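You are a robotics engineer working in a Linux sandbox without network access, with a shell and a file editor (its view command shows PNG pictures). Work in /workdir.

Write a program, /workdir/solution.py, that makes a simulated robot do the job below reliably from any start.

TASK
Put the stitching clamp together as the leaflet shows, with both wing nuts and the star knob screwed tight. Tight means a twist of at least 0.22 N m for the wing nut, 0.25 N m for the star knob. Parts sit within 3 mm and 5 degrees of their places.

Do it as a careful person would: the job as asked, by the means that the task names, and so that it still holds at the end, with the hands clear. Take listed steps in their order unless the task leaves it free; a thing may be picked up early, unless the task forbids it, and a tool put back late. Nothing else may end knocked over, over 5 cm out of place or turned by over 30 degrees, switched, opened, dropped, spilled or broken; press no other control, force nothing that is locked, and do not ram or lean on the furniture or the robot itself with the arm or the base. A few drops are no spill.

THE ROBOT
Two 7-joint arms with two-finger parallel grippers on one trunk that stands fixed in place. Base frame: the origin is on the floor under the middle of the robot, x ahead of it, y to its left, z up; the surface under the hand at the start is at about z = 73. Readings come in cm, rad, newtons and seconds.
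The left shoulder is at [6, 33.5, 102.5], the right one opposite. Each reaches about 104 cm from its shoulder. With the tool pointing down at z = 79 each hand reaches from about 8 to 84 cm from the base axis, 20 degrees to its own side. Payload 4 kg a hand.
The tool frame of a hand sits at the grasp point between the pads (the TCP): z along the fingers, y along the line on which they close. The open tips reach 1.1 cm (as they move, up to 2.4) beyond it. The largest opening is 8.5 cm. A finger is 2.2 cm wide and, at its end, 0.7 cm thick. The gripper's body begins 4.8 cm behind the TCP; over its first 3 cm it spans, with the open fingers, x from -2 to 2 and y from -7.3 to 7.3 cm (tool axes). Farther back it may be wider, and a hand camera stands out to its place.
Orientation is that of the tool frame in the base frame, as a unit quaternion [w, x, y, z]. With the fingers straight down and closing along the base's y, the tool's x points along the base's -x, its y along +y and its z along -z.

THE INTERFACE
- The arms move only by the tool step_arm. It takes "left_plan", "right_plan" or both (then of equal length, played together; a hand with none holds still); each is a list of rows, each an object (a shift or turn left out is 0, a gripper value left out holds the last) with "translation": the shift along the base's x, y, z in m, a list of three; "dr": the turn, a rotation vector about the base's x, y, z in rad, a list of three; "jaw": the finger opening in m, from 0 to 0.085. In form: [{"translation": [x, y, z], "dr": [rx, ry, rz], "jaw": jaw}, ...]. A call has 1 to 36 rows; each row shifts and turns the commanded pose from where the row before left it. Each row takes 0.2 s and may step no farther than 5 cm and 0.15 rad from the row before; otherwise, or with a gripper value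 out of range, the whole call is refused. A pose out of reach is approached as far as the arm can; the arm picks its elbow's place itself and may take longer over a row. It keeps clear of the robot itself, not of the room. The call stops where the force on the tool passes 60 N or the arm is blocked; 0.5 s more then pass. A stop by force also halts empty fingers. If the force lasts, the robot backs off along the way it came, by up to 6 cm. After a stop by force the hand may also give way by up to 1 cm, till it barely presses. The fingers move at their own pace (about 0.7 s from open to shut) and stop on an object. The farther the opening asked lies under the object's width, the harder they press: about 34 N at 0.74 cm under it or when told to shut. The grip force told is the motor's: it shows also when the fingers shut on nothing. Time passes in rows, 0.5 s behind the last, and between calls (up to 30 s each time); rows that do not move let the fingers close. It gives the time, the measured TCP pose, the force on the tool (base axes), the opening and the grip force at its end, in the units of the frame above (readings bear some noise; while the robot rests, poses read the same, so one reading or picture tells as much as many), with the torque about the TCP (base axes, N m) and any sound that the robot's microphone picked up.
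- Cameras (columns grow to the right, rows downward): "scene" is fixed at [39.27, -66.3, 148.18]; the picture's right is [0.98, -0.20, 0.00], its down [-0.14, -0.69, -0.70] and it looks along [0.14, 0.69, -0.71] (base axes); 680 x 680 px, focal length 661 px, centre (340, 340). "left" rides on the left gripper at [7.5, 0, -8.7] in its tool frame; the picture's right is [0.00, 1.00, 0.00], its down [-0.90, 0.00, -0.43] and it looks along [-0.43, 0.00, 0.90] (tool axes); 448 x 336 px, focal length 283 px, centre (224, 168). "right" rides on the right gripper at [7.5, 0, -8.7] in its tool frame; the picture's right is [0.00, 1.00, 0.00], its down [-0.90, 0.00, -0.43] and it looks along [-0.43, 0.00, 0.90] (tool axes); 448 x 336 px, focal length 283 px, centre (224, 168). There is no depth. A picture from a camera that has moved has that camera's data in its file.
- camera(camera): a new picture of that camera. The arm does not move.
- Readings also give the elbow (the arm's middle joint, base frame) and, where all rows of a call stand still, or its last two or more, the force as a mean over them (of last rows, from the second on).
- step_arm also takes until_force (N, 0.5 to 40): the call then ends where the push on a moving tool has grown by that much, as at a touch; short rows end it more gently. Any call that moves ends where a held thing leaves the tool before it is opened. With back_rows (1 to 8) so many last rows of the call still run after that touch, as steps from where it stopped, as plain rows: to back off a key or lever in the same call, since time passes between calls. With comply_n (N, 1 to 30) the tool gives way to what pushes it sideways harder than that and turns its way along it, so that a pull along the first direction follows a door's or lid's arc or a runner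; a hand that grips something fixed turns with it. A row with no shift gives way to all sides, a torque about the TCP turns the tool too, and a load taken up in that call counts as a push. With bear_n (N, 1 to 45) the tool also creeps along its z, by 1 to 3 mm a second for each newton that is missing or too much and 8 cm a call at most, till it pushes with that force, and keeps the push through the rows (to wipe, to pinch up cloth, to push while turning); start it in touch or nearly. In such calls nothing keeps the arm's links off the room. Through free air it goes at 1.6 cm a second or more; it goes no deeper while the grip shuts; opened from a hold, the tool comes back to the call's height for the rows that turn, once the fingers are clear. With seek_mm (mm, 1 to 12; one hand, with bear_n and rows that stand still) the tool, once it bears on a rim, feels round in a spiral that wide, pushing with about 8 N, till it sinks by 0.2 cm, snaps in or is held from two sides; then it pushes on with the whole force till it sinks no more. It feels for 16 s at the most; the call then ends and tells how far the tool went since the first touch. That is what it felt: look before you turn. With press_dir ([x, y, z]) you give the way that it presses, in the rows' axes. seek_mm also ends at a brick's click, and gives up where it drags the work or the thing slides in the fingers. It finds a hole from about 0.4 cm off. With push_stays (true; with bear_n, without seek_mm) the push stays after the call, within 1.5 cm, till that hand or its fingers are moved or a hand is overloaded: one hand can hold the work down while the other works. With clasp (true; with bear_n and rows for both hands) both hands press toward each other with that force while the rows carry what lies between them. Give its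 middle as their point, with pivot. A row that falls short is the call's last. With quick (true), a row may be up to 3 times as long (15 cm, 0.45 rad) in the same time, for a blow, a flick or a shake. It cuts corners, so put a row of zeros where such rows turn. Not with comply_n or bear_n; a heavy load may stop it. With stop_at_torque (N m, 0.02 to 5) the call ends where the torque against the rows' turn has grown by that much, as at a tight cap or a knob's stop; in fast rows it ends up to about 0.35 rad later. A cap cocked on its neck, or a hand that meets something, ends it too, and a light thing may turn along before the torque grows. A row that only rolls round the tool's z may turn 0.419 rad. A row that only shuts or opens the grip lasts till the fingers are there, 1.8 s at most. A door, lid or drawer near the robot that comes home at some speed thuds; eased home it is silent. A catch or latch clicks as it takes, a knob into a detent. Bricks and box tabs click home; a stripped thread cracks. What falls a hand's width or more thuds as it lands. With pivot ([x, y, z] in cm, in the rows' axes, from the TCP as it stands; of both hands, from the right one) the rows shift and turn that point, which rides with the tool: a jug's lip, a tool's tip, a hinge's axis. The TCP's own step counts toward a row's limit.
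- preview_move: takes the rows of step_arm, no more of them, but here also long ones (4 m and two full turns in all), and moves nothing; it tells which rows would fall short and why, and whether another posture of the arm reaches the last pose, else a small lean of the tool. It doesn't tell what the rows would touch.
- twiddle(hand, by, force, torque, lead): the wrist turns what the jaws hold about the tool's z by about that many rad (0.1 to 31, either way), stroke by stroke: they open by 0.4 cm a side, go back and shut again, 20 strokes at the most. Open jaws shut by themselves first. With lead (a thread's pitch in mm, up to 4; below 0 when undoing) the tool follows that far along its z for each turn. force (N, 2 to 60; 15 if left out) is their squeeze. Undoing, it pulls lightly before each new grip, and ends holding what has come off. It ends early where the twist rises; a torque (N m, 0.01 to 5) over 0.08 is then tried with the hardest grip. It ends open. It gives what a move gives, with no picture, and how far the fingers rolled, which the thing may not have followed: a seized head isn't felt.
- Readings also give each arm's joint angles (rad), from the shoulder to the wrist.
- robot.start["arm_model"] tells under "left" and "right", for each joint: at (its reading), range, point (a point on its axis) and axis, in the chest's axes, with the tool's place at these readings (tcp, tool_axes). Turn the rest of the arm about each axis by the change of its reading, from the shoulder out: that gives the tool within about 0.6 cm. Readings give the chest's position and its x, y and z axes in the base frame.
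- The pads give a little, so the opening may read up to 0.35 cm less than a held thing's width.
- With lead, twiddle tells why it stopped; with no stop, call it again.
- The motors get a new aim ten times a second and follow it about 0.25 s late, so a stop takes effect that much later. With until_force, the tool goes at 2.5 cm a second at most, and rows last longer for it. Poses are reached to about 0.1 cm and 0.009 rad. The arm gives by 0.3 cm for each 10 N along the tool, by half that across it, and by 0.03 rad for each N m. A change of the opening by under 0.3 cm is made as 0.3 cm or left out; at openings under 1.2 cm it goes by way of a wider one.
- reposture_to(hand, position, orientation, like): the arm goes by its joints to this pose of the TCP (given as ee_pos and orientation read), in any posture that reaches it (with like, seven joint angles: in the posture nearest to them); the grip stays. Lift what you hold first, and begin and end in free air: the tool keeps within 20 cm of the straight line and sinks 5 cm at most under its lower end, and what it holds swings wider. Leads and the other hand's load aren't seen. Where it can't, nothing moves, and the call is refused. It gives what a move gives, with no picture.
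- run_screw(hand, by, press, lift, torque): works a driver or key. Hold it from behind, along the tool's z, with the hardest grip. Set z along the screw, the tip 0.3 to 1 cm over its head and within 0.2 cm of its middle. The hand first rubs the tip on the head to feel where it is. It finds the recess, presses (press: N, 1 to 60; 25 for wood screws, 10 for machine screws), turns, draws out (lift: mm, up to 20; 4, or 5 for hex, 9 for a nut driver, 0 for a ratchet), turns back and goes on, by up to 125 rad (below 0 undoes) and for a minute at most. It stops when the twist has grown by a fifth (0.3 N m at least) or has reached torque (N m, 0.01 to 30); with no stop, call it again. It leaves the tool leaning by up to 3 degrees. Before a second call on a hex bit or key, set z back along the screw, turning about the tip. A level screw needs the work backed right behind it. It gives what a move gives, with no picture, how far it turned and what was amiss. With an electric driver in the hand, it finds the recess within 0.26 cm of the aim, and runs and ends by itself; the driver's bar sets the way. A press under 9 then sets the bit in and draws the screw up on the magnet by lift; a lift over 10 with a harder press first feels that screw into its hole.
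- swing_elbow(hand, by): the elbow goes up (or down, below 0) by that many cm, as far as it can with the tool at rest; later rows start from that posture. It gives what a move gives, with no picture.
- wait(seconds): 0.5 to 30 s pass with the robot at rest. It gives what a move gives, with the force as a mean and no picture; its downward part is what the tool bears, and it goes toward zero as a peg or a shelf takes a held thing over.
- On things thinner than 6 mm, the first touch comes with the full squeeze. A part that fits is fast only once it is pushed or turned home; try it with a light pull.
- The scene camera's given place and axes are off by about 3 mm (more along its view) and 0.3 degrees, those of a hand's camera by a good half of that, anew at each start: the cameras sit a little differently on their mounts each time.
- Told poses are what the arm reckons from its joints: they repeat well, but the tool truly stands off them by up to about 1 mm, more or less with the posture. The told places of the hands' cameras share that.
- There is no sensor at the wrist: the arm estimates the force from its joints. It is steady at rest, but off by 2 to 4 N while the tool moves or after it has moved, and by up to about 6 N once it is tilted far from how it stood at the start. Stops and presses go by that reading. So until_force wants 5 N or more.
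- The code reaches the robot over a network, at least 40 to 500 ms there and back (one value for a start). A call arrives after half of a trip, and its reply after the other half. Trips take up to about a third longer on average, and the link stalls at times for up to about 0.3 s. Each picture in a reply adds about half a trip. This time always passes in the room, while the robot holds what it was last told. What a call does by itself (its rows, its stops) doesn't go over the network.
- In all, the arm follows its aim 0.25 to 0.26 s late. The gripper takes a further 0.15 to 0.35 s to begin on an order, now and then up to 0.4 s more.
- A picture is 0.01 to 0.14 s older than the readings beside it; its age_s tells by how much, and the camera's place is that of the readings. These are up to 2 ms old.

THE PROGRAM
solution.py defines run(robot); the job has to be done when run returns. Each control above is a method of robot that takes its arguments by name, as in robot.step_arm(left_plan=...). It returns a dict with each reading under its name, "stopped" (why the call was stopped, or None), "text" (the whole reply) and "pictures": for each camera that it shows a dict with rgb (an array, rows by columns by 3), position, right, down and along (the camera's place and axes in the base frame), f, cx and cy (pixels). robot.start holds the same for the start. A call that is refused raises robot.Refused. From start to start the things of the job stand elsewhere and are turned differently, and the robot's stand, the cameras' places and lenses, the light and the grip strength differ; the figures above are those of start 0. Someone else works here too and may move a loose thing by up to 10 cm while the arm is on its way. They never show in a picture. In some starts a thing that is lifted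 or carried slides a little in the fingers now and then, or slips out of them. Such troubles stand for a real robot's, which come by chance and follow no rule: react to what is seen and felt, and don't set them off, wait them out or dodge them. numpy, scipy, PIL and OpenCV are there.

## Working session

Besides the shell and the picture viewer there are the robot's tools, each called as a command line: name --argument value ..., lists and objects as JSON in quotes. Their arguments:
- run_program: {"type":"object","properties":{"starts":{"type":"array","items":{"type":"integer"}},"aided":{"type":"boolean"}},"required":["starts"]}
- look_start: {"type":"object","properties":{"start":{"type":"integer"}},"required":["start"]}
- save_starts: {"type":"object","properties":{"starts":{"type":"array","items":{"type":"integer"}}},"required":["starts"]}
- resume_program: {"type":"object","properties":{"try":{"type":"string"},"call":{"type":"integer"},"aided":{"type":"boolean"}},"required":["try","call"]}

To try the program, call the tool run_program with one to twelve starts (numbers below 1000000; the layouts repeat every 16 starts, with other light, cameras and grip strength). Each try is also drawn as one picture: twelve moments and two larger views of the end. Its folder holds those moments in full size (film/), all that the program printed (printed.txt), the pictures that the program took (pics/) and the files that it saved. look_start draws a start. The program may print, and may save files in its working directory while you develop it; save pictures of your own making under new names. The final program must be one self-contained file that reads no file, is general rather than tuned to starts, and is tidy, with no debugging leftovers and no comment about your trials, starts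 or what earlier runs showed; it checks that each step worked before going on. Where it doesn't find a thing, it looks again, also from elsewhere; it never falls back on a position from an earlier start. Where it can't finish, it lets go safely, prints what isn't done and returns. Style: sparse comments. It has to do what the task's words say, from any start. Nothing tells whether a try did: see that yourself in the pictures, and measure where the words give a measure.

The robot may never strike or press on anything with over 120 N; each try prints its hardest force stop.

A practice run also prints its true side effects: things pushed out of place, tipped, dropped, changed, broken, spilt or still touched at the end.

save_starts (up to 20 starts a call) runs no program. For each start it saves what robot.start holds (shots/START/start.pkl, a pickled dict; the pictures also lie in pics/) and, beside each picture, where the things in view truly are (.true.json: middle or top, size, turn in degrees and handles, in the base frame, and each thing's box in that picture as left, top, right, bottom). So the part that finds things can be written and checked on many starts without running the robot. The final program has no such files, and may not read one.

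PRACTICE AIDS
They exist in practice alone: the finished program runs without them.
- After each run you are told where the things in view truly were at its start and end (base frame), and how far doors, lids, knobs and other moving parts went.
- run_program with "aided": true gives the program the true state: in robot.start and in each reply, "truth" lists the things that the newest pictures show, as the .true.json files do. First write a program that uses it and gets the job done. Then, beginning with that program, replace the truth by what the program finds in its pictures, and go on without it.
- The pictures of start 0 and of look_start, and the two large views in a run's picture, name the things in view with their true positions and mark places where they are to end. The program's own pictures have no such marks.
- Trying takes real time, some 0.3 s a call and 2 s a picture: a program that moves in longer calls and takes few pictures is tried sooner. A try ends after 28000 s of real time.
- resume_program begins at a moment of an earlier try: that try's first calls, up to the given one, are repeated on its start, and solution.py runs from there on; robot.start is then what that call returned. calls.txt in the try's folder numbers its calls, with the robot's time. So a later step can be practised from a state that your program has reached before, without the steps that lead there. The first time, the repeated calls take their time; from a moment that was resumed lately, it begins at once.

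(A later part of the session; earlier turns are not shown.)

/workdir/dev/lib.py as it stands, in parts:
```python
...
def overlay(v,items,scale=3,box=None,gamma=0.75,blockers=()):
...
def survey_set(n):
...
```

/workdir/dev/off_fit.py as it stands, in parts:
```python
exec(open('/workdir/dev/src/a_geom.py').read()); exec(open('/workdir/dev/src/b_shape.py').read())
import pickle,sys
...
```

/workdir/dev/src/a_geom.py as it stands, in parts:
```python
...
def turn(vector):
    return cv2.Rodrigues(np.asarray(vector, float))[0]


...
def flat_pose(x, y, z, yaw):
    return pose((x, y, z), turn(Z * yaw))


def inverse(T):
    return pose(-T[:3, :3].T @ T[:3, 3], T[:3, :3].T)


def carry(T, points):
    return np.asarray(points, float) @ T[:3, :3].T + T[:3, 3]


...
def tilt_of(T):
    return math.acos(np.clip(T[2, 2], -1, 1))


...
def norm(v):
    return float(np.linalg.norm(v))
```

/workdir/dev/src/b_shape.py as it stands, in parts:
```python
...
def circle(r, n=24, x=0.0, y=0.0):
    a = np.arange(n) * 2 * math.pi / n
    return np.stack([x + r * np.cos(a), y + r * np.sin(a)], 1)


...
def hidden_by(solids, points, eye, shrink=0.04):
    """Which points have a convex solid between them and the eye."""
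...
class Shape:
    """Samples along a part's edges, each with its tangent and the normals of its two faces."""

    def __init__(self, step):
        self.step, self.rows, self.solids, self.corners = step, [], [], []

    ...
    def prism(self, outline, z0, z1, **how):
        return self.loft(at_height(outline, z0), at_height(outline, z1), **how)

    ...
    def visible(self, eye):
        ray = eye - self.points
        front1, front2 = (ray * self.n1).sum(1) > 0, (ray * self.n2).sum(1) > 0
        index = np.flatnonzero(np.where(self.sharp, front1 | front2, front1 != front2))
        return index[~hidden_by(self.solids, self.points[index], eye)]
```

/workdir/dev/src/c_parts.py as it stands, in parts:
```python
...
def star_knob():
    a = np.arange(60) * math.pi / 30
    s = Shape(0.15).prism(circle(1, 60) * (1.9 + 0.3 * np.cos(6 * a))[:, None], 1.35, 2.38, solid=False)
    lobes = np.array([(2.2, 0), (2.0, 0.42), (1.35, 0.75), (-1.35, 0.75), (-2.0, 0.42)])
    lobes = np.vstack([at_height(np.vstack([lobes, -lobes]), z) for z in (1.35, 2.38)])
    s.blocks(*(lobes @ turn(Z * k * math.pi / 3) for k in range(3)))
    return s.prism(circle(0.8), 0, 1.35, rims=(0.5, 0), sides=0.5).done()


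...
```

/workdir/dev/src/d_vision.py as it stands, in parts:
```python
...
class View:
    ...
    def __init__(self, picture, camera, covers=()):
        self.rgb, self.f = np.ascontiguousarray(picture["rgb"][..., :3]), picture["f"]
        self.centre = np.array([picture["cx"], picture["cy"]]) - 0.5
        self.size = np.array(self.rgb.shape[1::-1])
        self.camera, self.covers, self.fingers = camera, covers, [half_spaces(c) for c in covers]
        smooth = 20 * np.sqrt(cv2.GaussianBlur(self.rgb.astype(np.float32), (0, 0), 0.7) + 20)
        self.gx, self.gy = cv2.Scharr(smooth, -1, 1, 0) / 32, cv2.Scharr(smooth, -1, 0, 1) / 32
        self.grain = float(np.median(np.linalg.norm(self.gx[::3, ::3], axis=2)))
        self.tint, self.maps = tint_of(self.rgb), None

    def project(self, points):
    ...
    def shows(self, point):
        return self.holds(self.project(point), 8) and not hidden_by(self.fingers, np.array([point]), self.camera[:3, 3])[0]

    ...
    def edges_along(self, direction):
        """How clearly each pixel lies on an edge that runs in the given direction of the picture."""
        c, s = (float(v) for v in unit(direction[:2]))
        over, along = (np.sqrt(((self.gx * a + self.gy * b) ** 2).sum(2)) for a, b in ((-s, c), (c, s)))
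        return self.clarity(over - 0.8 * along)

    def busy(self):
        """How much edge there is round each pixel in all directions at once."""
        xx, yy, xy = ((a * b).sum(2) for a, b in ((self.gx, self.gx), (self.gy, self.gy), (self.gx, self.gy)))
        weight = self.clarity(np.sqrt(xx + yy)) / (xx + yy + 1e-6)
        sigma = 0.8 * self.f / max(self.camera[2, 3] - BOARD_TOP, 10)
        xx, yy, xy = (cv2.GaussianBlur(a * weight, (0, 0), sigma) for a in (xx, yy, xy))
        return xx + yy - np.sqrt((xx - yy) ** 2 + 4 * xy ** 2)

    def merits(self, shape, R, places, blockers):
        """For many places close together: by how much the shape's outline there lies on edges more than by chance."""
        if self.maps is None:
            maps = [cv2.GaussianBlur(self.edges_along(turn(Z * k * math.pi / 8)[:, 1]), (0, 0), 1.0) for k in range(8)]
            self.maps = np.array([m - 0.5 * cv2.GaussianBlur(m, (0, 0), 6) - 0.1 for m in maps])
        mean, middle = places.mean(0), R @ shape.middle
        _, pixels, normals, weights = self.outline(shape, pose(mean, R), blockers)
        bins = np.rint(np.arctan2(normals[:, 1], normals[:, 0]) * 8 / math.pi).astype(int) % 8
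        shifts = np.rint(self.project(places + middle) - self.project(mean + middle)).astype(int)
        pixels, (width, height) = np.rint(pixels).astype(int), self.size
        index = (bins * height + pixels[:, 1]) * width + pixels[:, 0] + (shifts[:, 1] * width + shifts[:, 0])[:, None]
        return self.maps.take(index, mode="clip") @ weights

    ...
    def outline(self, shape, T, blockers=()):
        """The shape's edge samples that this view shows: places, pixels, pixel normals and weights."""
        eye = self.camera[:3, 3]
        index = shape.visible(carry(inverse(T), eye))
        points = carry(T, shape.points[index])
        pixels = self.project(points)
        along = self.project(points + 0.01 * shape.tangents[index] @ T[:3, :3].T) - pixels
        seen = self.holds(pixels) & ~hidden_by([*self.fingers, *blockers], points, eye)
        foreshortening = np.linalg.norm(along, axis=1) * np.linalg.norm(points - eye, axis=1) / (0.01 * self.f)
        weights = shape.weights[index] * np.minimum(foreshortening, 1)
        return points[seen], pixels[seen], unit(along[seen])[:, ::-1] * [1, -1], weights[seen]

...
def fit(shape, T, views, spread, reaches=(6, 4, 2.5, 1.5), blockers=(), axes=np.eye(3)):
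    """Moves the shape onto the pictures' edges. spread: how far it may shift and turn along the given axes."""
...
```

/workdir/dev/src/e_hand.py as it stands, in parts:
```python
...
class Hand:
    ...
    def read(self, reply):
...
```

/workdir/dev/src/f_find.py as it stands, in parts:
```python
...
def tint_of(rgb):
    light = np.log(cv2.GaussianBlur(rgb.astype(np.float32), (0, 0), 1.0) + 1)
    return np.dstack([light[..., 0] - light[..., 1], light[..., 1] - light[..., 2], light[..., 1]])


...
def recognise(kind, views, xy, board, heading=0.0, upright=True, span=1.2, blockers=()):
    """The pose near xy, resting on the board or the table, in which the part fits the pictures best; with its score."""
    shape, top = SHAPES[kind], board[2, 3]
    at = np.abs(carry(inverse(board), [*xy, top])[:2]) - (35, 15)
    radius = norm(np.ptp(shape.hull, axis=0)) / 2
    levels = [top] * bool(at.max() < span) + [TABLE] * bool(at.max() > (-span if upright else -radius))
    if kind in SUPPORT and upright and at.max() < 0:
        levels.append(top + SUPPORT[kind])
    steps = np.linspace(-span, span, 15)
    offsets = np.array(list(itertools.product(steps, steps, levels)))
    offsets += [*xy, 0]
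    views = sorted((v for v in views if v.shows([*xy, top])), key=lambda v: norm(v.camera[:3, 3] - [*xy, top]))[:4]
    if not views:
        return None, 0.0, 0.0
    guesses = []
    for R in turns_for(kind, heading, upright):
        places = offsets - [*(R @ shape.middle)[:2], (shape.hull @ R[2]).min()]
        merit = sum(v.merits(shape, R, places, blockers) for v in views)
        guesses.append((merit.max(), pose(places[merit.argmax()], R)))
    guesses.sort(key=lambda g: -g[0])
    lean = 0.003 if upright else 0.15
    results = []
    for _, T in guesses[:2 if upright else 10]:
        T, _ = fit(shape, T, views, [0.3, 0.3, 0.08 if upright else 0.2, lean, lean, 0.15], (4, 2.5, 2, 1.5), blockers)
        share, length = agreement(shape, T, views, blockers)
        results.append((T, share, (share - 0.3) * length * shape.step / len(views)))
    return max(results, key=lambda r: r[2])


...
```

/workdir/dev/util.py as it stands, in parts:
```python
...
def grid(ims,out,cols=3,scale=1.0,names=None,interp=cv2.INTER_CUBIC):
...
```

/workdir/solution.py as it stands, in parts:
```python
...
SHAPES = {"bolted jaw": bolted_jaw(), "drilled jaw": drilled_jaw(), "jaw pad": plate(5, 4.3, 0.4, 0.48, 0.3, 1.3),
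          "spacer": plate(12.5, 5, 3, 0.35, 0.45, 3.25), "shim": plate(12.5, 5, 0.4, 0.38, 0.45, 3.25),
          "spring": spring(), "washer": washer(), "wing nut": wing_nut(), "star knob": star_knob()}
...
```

```bash
cd /workdir/dev; export OMP_NUM_THREADS=1 OPENBLAS_NUM_THREADS=1; cat > off12.py <<'EOF'
from lib import *
import time
cv2.setNumThreads(1)
rng=np.random.default_rng(0); ims=[];names=[]
for n in (17,19,21,22,26,28,29):
    V,tags,things,meta=survey_set(n); b=things['board'][0]
    B=flat_pose(*b['centre'][:2],74.5,math.radians(b['yaw']))
    B,_=fit(BOARD,B,V[:8],[1,1,0,0,0,.03])
    for k in ('spring','wing nut','star knob','spacer'):
        for t in things[k]:
            if t['tilt']<5: continue
            vs=[v for v,g in zip(V,tags) if isinstance(g,tuple) and math.dist(g[1:],t['centre'][:2])<.1 and v.shows(t['centre'])]
            if not vs: vs=[v for v in V if v.shows(t['centre'])][:2]
            if not vs: continue
            s=f"{n} {k[-4:]} T{t['tilt']:3d} |"; t0=time.time()
            for rep in range(3):
                xy=np.array(t['centre'][:2])+rng.normal(0,.4,2)
                T,sh,ev=recognise(k,vs,xy,B,math.radians(t['yaw']),False)
                s+=f" {sh:.2f}/{ev:.1f} (e{norm(carry(T,SHAPES[k].middle)[:2]-t['centre'][:2]):.2f} T{math.degrees(tilt_of(T)):.0f} low {carry(T,SHAPES[k].hull)[:,2].min():.2f})"
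            print(s,f'{(time.time()-t0)/3:.1f}s',flush=True)
            for v in vs[:2]:
                ims.append(overlay(v,[(k,T)],scale=3 if k!='spacer' else 1,box=280)); names.append(n)
grid(ims,'/workdir/v/a.png',cols=5,names=names)
EOF
python3 - <<'EOF'
p='src/d_vision.py'; s=open(p).read()
s=s.replace('''            maps = [cv2.GaussianBlur(self.edges_along(turn(Z * k * math.pi / 8)[:, 1]), (0, 0), 1.0) for k in range(8)]
            self.maps = np.array([m - 0.5 * cv2.GaussianBlur(m, (0, 0), 6) - 0.1 for m in maps])''','''            blur = max(1.0, 0.11 * self.scale)
            maps = [cv2.GaussianBlur(self.edges_along(turn(Z * k * math.pi / 8)[:, 1]), (0, 0), blur) for k in range(8)]
            self.maps = np.array([m - 0.5 * cv2.GaussianBlur(m, (0, 0), 6 * blur) - 0.1 / blur for m in maps])''')
s=s.replace('''        sigma = 0.8 * self.f / max(self.camera[2, 3] - BOARD_TOP, 10)
        xx, yy, xy = (cv2.GaussianBlur(a * weight, (0, 0), sigma) for a in (xx, yy, xy))''','''        xx, yy, xy = (cv2.GaussianBlur(a * weight, (0, 0), 0.8 * self.scale) for a in (xx, yy, xy))''')
s=s.replace('''        self.tint, self.maps = tint_of(self.rgb), None''','''        self.tint, self.maps = tint_of(self.rgb), None
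        self.scale = self.f / max(camera[2, 3] - BOARD_TOP, 10)''')
open(p,'w').write(s)
EOF
python3 off12.py
```

```text
17 knob T 46 | 0.42/2.6 (e0.21 T30 low 72.59) 0.45/3.1 (e0.16 T42 low 72.95) 0.65/7.2 (e0.11 T45 low 73.00) 1.2s
19 acer T 16 | 0.90/13.4 (e0.04 T17 low 72.88) 0.90/13.4 (e0.04 T17 low 72.88) 0.90/13.4 (e0.04 T17 low 72.88) 0.6s
21  nut T 31 | 0.71/5.8 (e0.11 T28 low 72.94) 0.71/5.8 (e0.11 T28 low 72.94) 0.71/5.8 (e0.11 T29 low 72.94) 2.7s
22  nut T120 | 0.59/4.4 (e0.60 T68 low 72.89) 0.62/4.6 (e0.42 T72 low 72.52) 0.58/4.1 (e0.44 T103 low 73.01) 2.7s
22 acer T 20 | 0.94/8.4 (e0.30 T19 low 72.43) 0.94/8.4 (e0.29 T19 low 72.43) 0.94/8.4 (e0.30 T19 low 72.42) 0.4s
26 ring T 90 | 0.59/3.3 (e0.06 T90 low 72.91) 0.60/3.3 (e0.06 T90 low 72.90) 0.59/3.3 (e0.11 T84 low 72.95) 0.3s
26 acer T 13 | 0.83/12.1 (e0.08 T13 low 72.82) 0.83/12.1 (e0.08 T13 low 72.82) 0.83/12.1 (e0.08 T13 low 72.82) 0.5s
28 knob T 47 | 0.67/7.7 (e0.08 T48 low 73.03) 0.56/5.3 (e0.98 T131 low 73.00) 0.68/8.1 (e0.09 T46 low 72.98) 1.2s
29 knob T 63 | 0.78/9.3 (e0.17 T64 low 73.23) 0.78/9.3 (e0.17 T64 low 73.23) 0.78/9.3 (e0.17 T64 low 73.23) 1.2s
```

View /workdir/v/a.png

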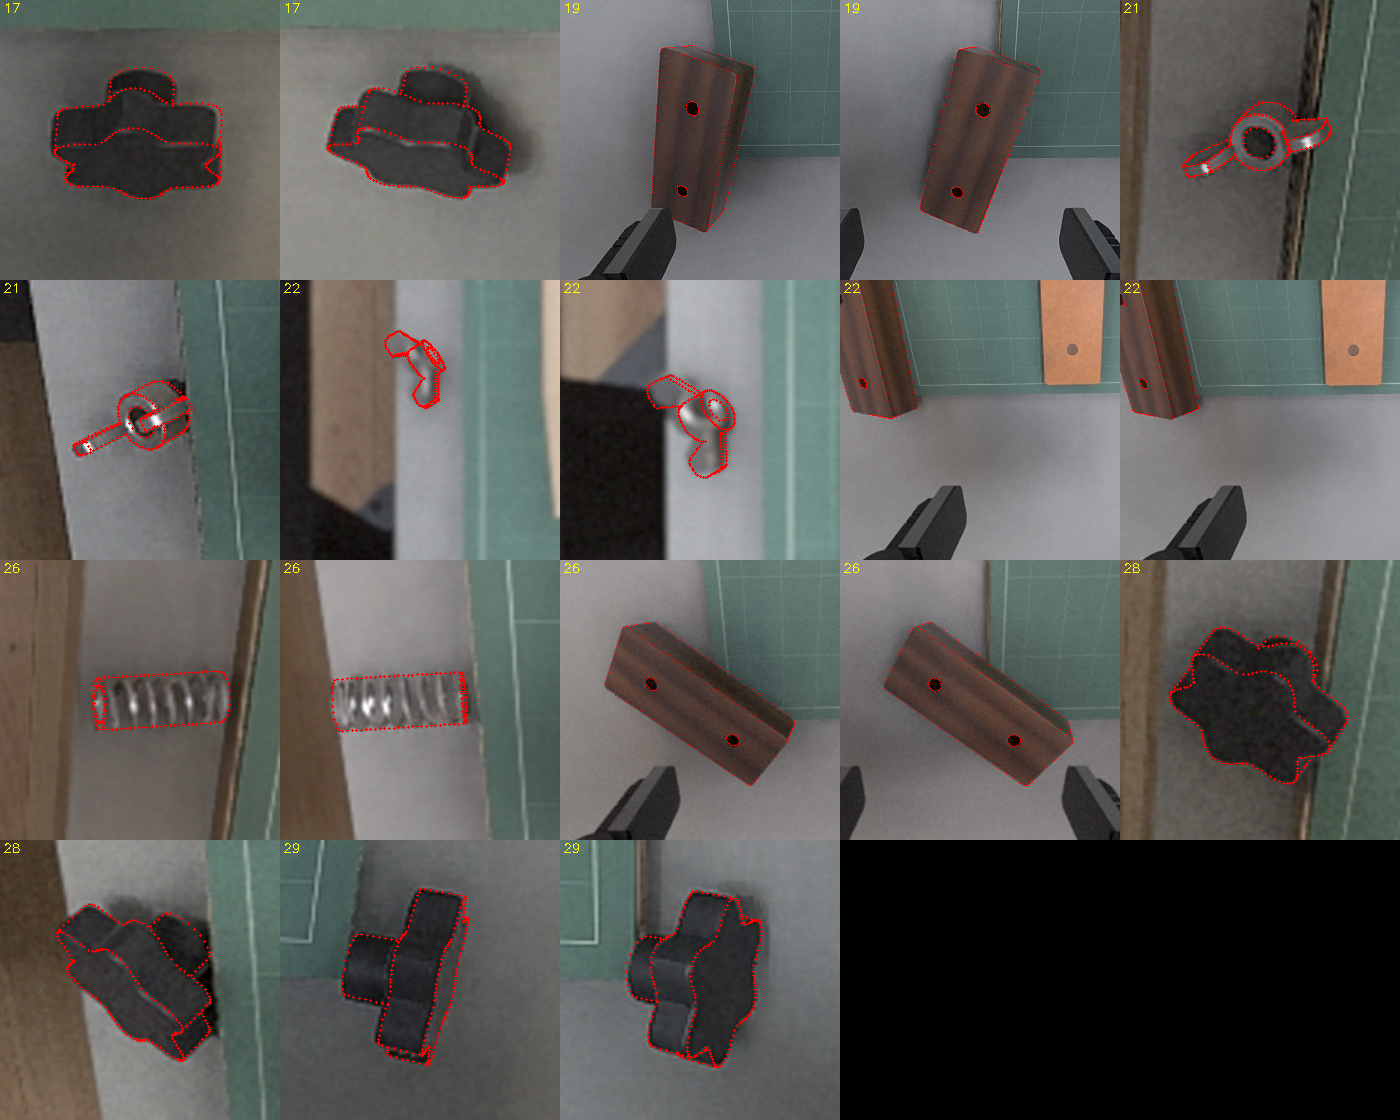

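```bash
cd /workdir/dev; export OMP_NUM_THREADS=1 OPENBLAS_NUM_THREADS=1; python3 - <<'EOF'
p='src/b_shape.py'; s=open(p).read()
s=s.replace('''    def __init__(self, step):
        self.step, self.rows, self.solids, self.corners = step, [], [], []''','''    def __init__(self, step, creases=1.0):
        self.step, self.creases, self.rows, self.solids, self.corners = step, creases, [], [], []''')
s=s.replace('''        index = np.flatnonzero(np.where(self.sharp, front1 | front2, front1 != front2))
        return index[~hidden_by(self.solids, self.points[index], eye)]''','''        index = np.flatnonzero(np.where(self.sharp, front1 | front2, front1 != front2))
        index = index[~hidden_by(self.solids, self.points[index], eye)]
        return index, self.weights[index] * np.where((front1 & front2)[index], self.creases, 1)''')
open(p,'w').write(s)
p='src/c_parts.py'; s=open(p).read()
s=s.replace('s = Shape(0.15).prism(circle(1, 60)','s = Shape(0.15, creases=0.4).prism(circle(1, 60)')
open(p,'w').write(s)
p='src/d_vision.py'; s=open(p).read()
s=s.replace('index = shape.visible(carry(inverse(T), eye))','index, weights = shape.visible(carry(inverse(T), eye))')
s=s.replace('weights = shape.weights[index] * np.minimum(foreshortening, 1)','weights = weights * np.minimum(foreshortening, 1)')
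open(p,'w').write(s)
p='src/f_find.py'; s=open(p).read()
s=s.replace('''    for _, T in guesses[:2 if upright else 10]:
        T, _ = fit(shape, T, views, [0.3, 0.3, 0.08 if upright else 0.2, lean, lean, 0.15], (4, 2.5, 2, 1.5), blockers)''','''    for _, T in guesses[:2 if upright else 30]:
        reaches = (4, 2.5, 2, 1.5) if upright else (6, 5, 4, 3, 2, 1.5)
        T, _ = fit(shape, T, views, [0.3, 0.3, 0.08 if upright else 0.2, lean, lean, 0.15], reaches, blockers)''')
open(p,'w').write(s)
EOF
sed -i 's/for rep in range(3)/for rep in range(5)/' off12.py; python3 off12.py
```

```text
17 knob T 46 | 0.81/8.9 (e0.08 T47 low 73.03) 0.81/8.9 (e0.08 T47 low 73.03) 0.81/8.9 (e0.08 T47 low 73.02) 0.81/8.9 (e0.08 T47 low 73.02) 0.81/8.9 (e0.08 T47 low 73.02) 3.1s
19 acer T 16 | 0.90/13.4 (e0.04 T17 low 72.88) 0.90/13.4 (e0.04 T17 low 72.88) 0.90/13.4 (e0.04 T17 low 72.88) 0.90/13.4 (e0.04 T17 low 72.88) 0.90/13.4 (e0.04 T17 low 72.88) 2.1s
21  nut T 31 | 0.72/5.8 (e0.10 T31 low 72.89) 0.71/5.8 (e0.11 T29 low 72.94) 0.72/5.8 (e0.10 T32 low 72.89) 0.72/5.8 (e0.10 T31 low 72.89) 0.72/5.8 (e0.10 T31 low 72.89) 4.6s
22  nut T120 | 0.63/4.8 (e0.40 T74 low 72.50) 0.61/4.5 (e0.41 T72 low 72.50) 0.63/4.8 (e0.40 T74 low 72.49) 0.63/4.8 (e0.40 T74 low 72.49) 0.64/4.9 (e0.17 T123 low 73.09) 5.0s
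22 acer T 20 | 0.94/8.4 (e0.29 T19 low 72.43) 0.94/8.4 (e0.29 T19 low 72.44) 0.94/8.4 (e0.29 T19 low 72.44) 0.94/8.4 (e0.29 T19 low 72.43) 0.94/8.4 (e0.29 T19 low 72.43) 1.8s
26 ring T 90 | 0.59/3.3 (e0.22 T73 low 72.97) 0.59/3.3 (e0.40 T91 low 73.08) 0.59/3.3 (e0.22 T73 low 72.97) 0.59/3.3 (e0.22 T73 low 72.98) 0.59/3.2 (e0.22 T73 low 72.97) 1.2s
26 acer T 13 | 0.83/12.1 (e0.08 T13 low 72.82) 0.83/12.1 (e0.08 T13 low 72.82) 0.83/12.1 (e0.08 T13 low 72.82) 0.83/12.1 (e0.08 T13 low 72.82) 0.83/12.1 (e0.08 T13 low 72.82) 2.3s
28 knob T 47 | 0.73/7.6 (e0.08 T47 low 72.99) 0.73/7.6 (e0.09 T47 low 72.99) 0.73/7.6 (e0.09 T47 low 73.00) 0.73/7.6 (e0.08 T47 low 72.99) 0.73/7.6 (e0.08 T47 low 73.00) 3.3s
29 knob T 63 | 0.79/8.2 (e0.12 T63 low 73.11) 0.79/8.2 (e0.12 T63 low 73.11) 0.79/8.2 (e0.12 T63 low 73.11) 0.79/8.2 (e0.12 T63 low 73.10) 0.79/8.2 (e0.12 T63 low 73.10) 3.3s
```

```bash
cd /workdir/dev; export OMP_NUM_THREADS=1 OPENBLAS_NUM_THREADS=1; ls ../runs/008_start4 ../runs/008_start4/film | head -40; grep -o "[^.]*would fall short[^.]*\." -r ../runs/*/printed.txt ../runs/*/log.txt 2>/dev/null | head -5; grep -n "preview" *.py | head
```

```text
../runs/008_start4:
calls.txt
film
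film.png
log.txt
pics
printed.txt
solution.py
views.pkl

../runs/008_start4/film:
00_0s.png
01_21s.png
02_45s.png
03_62s.png
04_86s.png
05_110s.png
06_138s.png
07_173s.png
08_215s.png
09_259s.png
10_328s.png
11_520s.png
../runs/004_start2/log.txt:{'stopped': None, 'text': 'right hand would fall short: row 1, 2 (row 1: joint 4 at its end (1 is at the shoulder); short by 16.
../runs/004_start2/log.txt:0 rad; no clear posture reaches the last pose from here)', 'right hand would fall short': 'row 1, 2 (row 1: joint 4 at its end (1 is at the shoulder); short by 16.
e3.py:20:    r=robot.preview_move(right_plan=[{'translation':[0.5,0,0]},{'dr':[0,0,3.0]}]); log({k:v for k,v in r.items() if k!='truth'})
e3.py:21:    r=robot.preview_move(right_plan=[{'translation':[0.05,0,0]}]); log({k:v for k,v in r.items() if k!='truth'})
```

```bash
cd /workdir/dev; grep -h "fall short\|in reach" ../runs/004_start2/log.txt | cut -c1-900; python3 -c "
import cv2
im=cv2.imread('../runs/008_start4/film/10_328s.png'); print(im.shape); cv2.imwrite('../v/a.png',cv2.resize(im,None,fx=1.6,fy=1.6,interpolation=cv2.INTER_CUBIC))"
```

```text
{'stopped': None, 'text': 'right hand would fall short: row 1, 2 (row 1: joint 4 at its end (1 is at the shoulder); short by 16.2 cm and 0.0 rad; no clear posture reaches the last pose from here)', 'right hand would fall short': 'row 1, 2 (row 1: joint 4 at its end (1 is at the shoulder); short by 16.2 cm and 0.0 rad; no clear posture reaches the last pose from here)', 'pictures': {}}
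{'stopped': None, 'text': 'every row is in reach', 'every row is in reach': '', 'pictures': {}}
(400, 640, 3)
```

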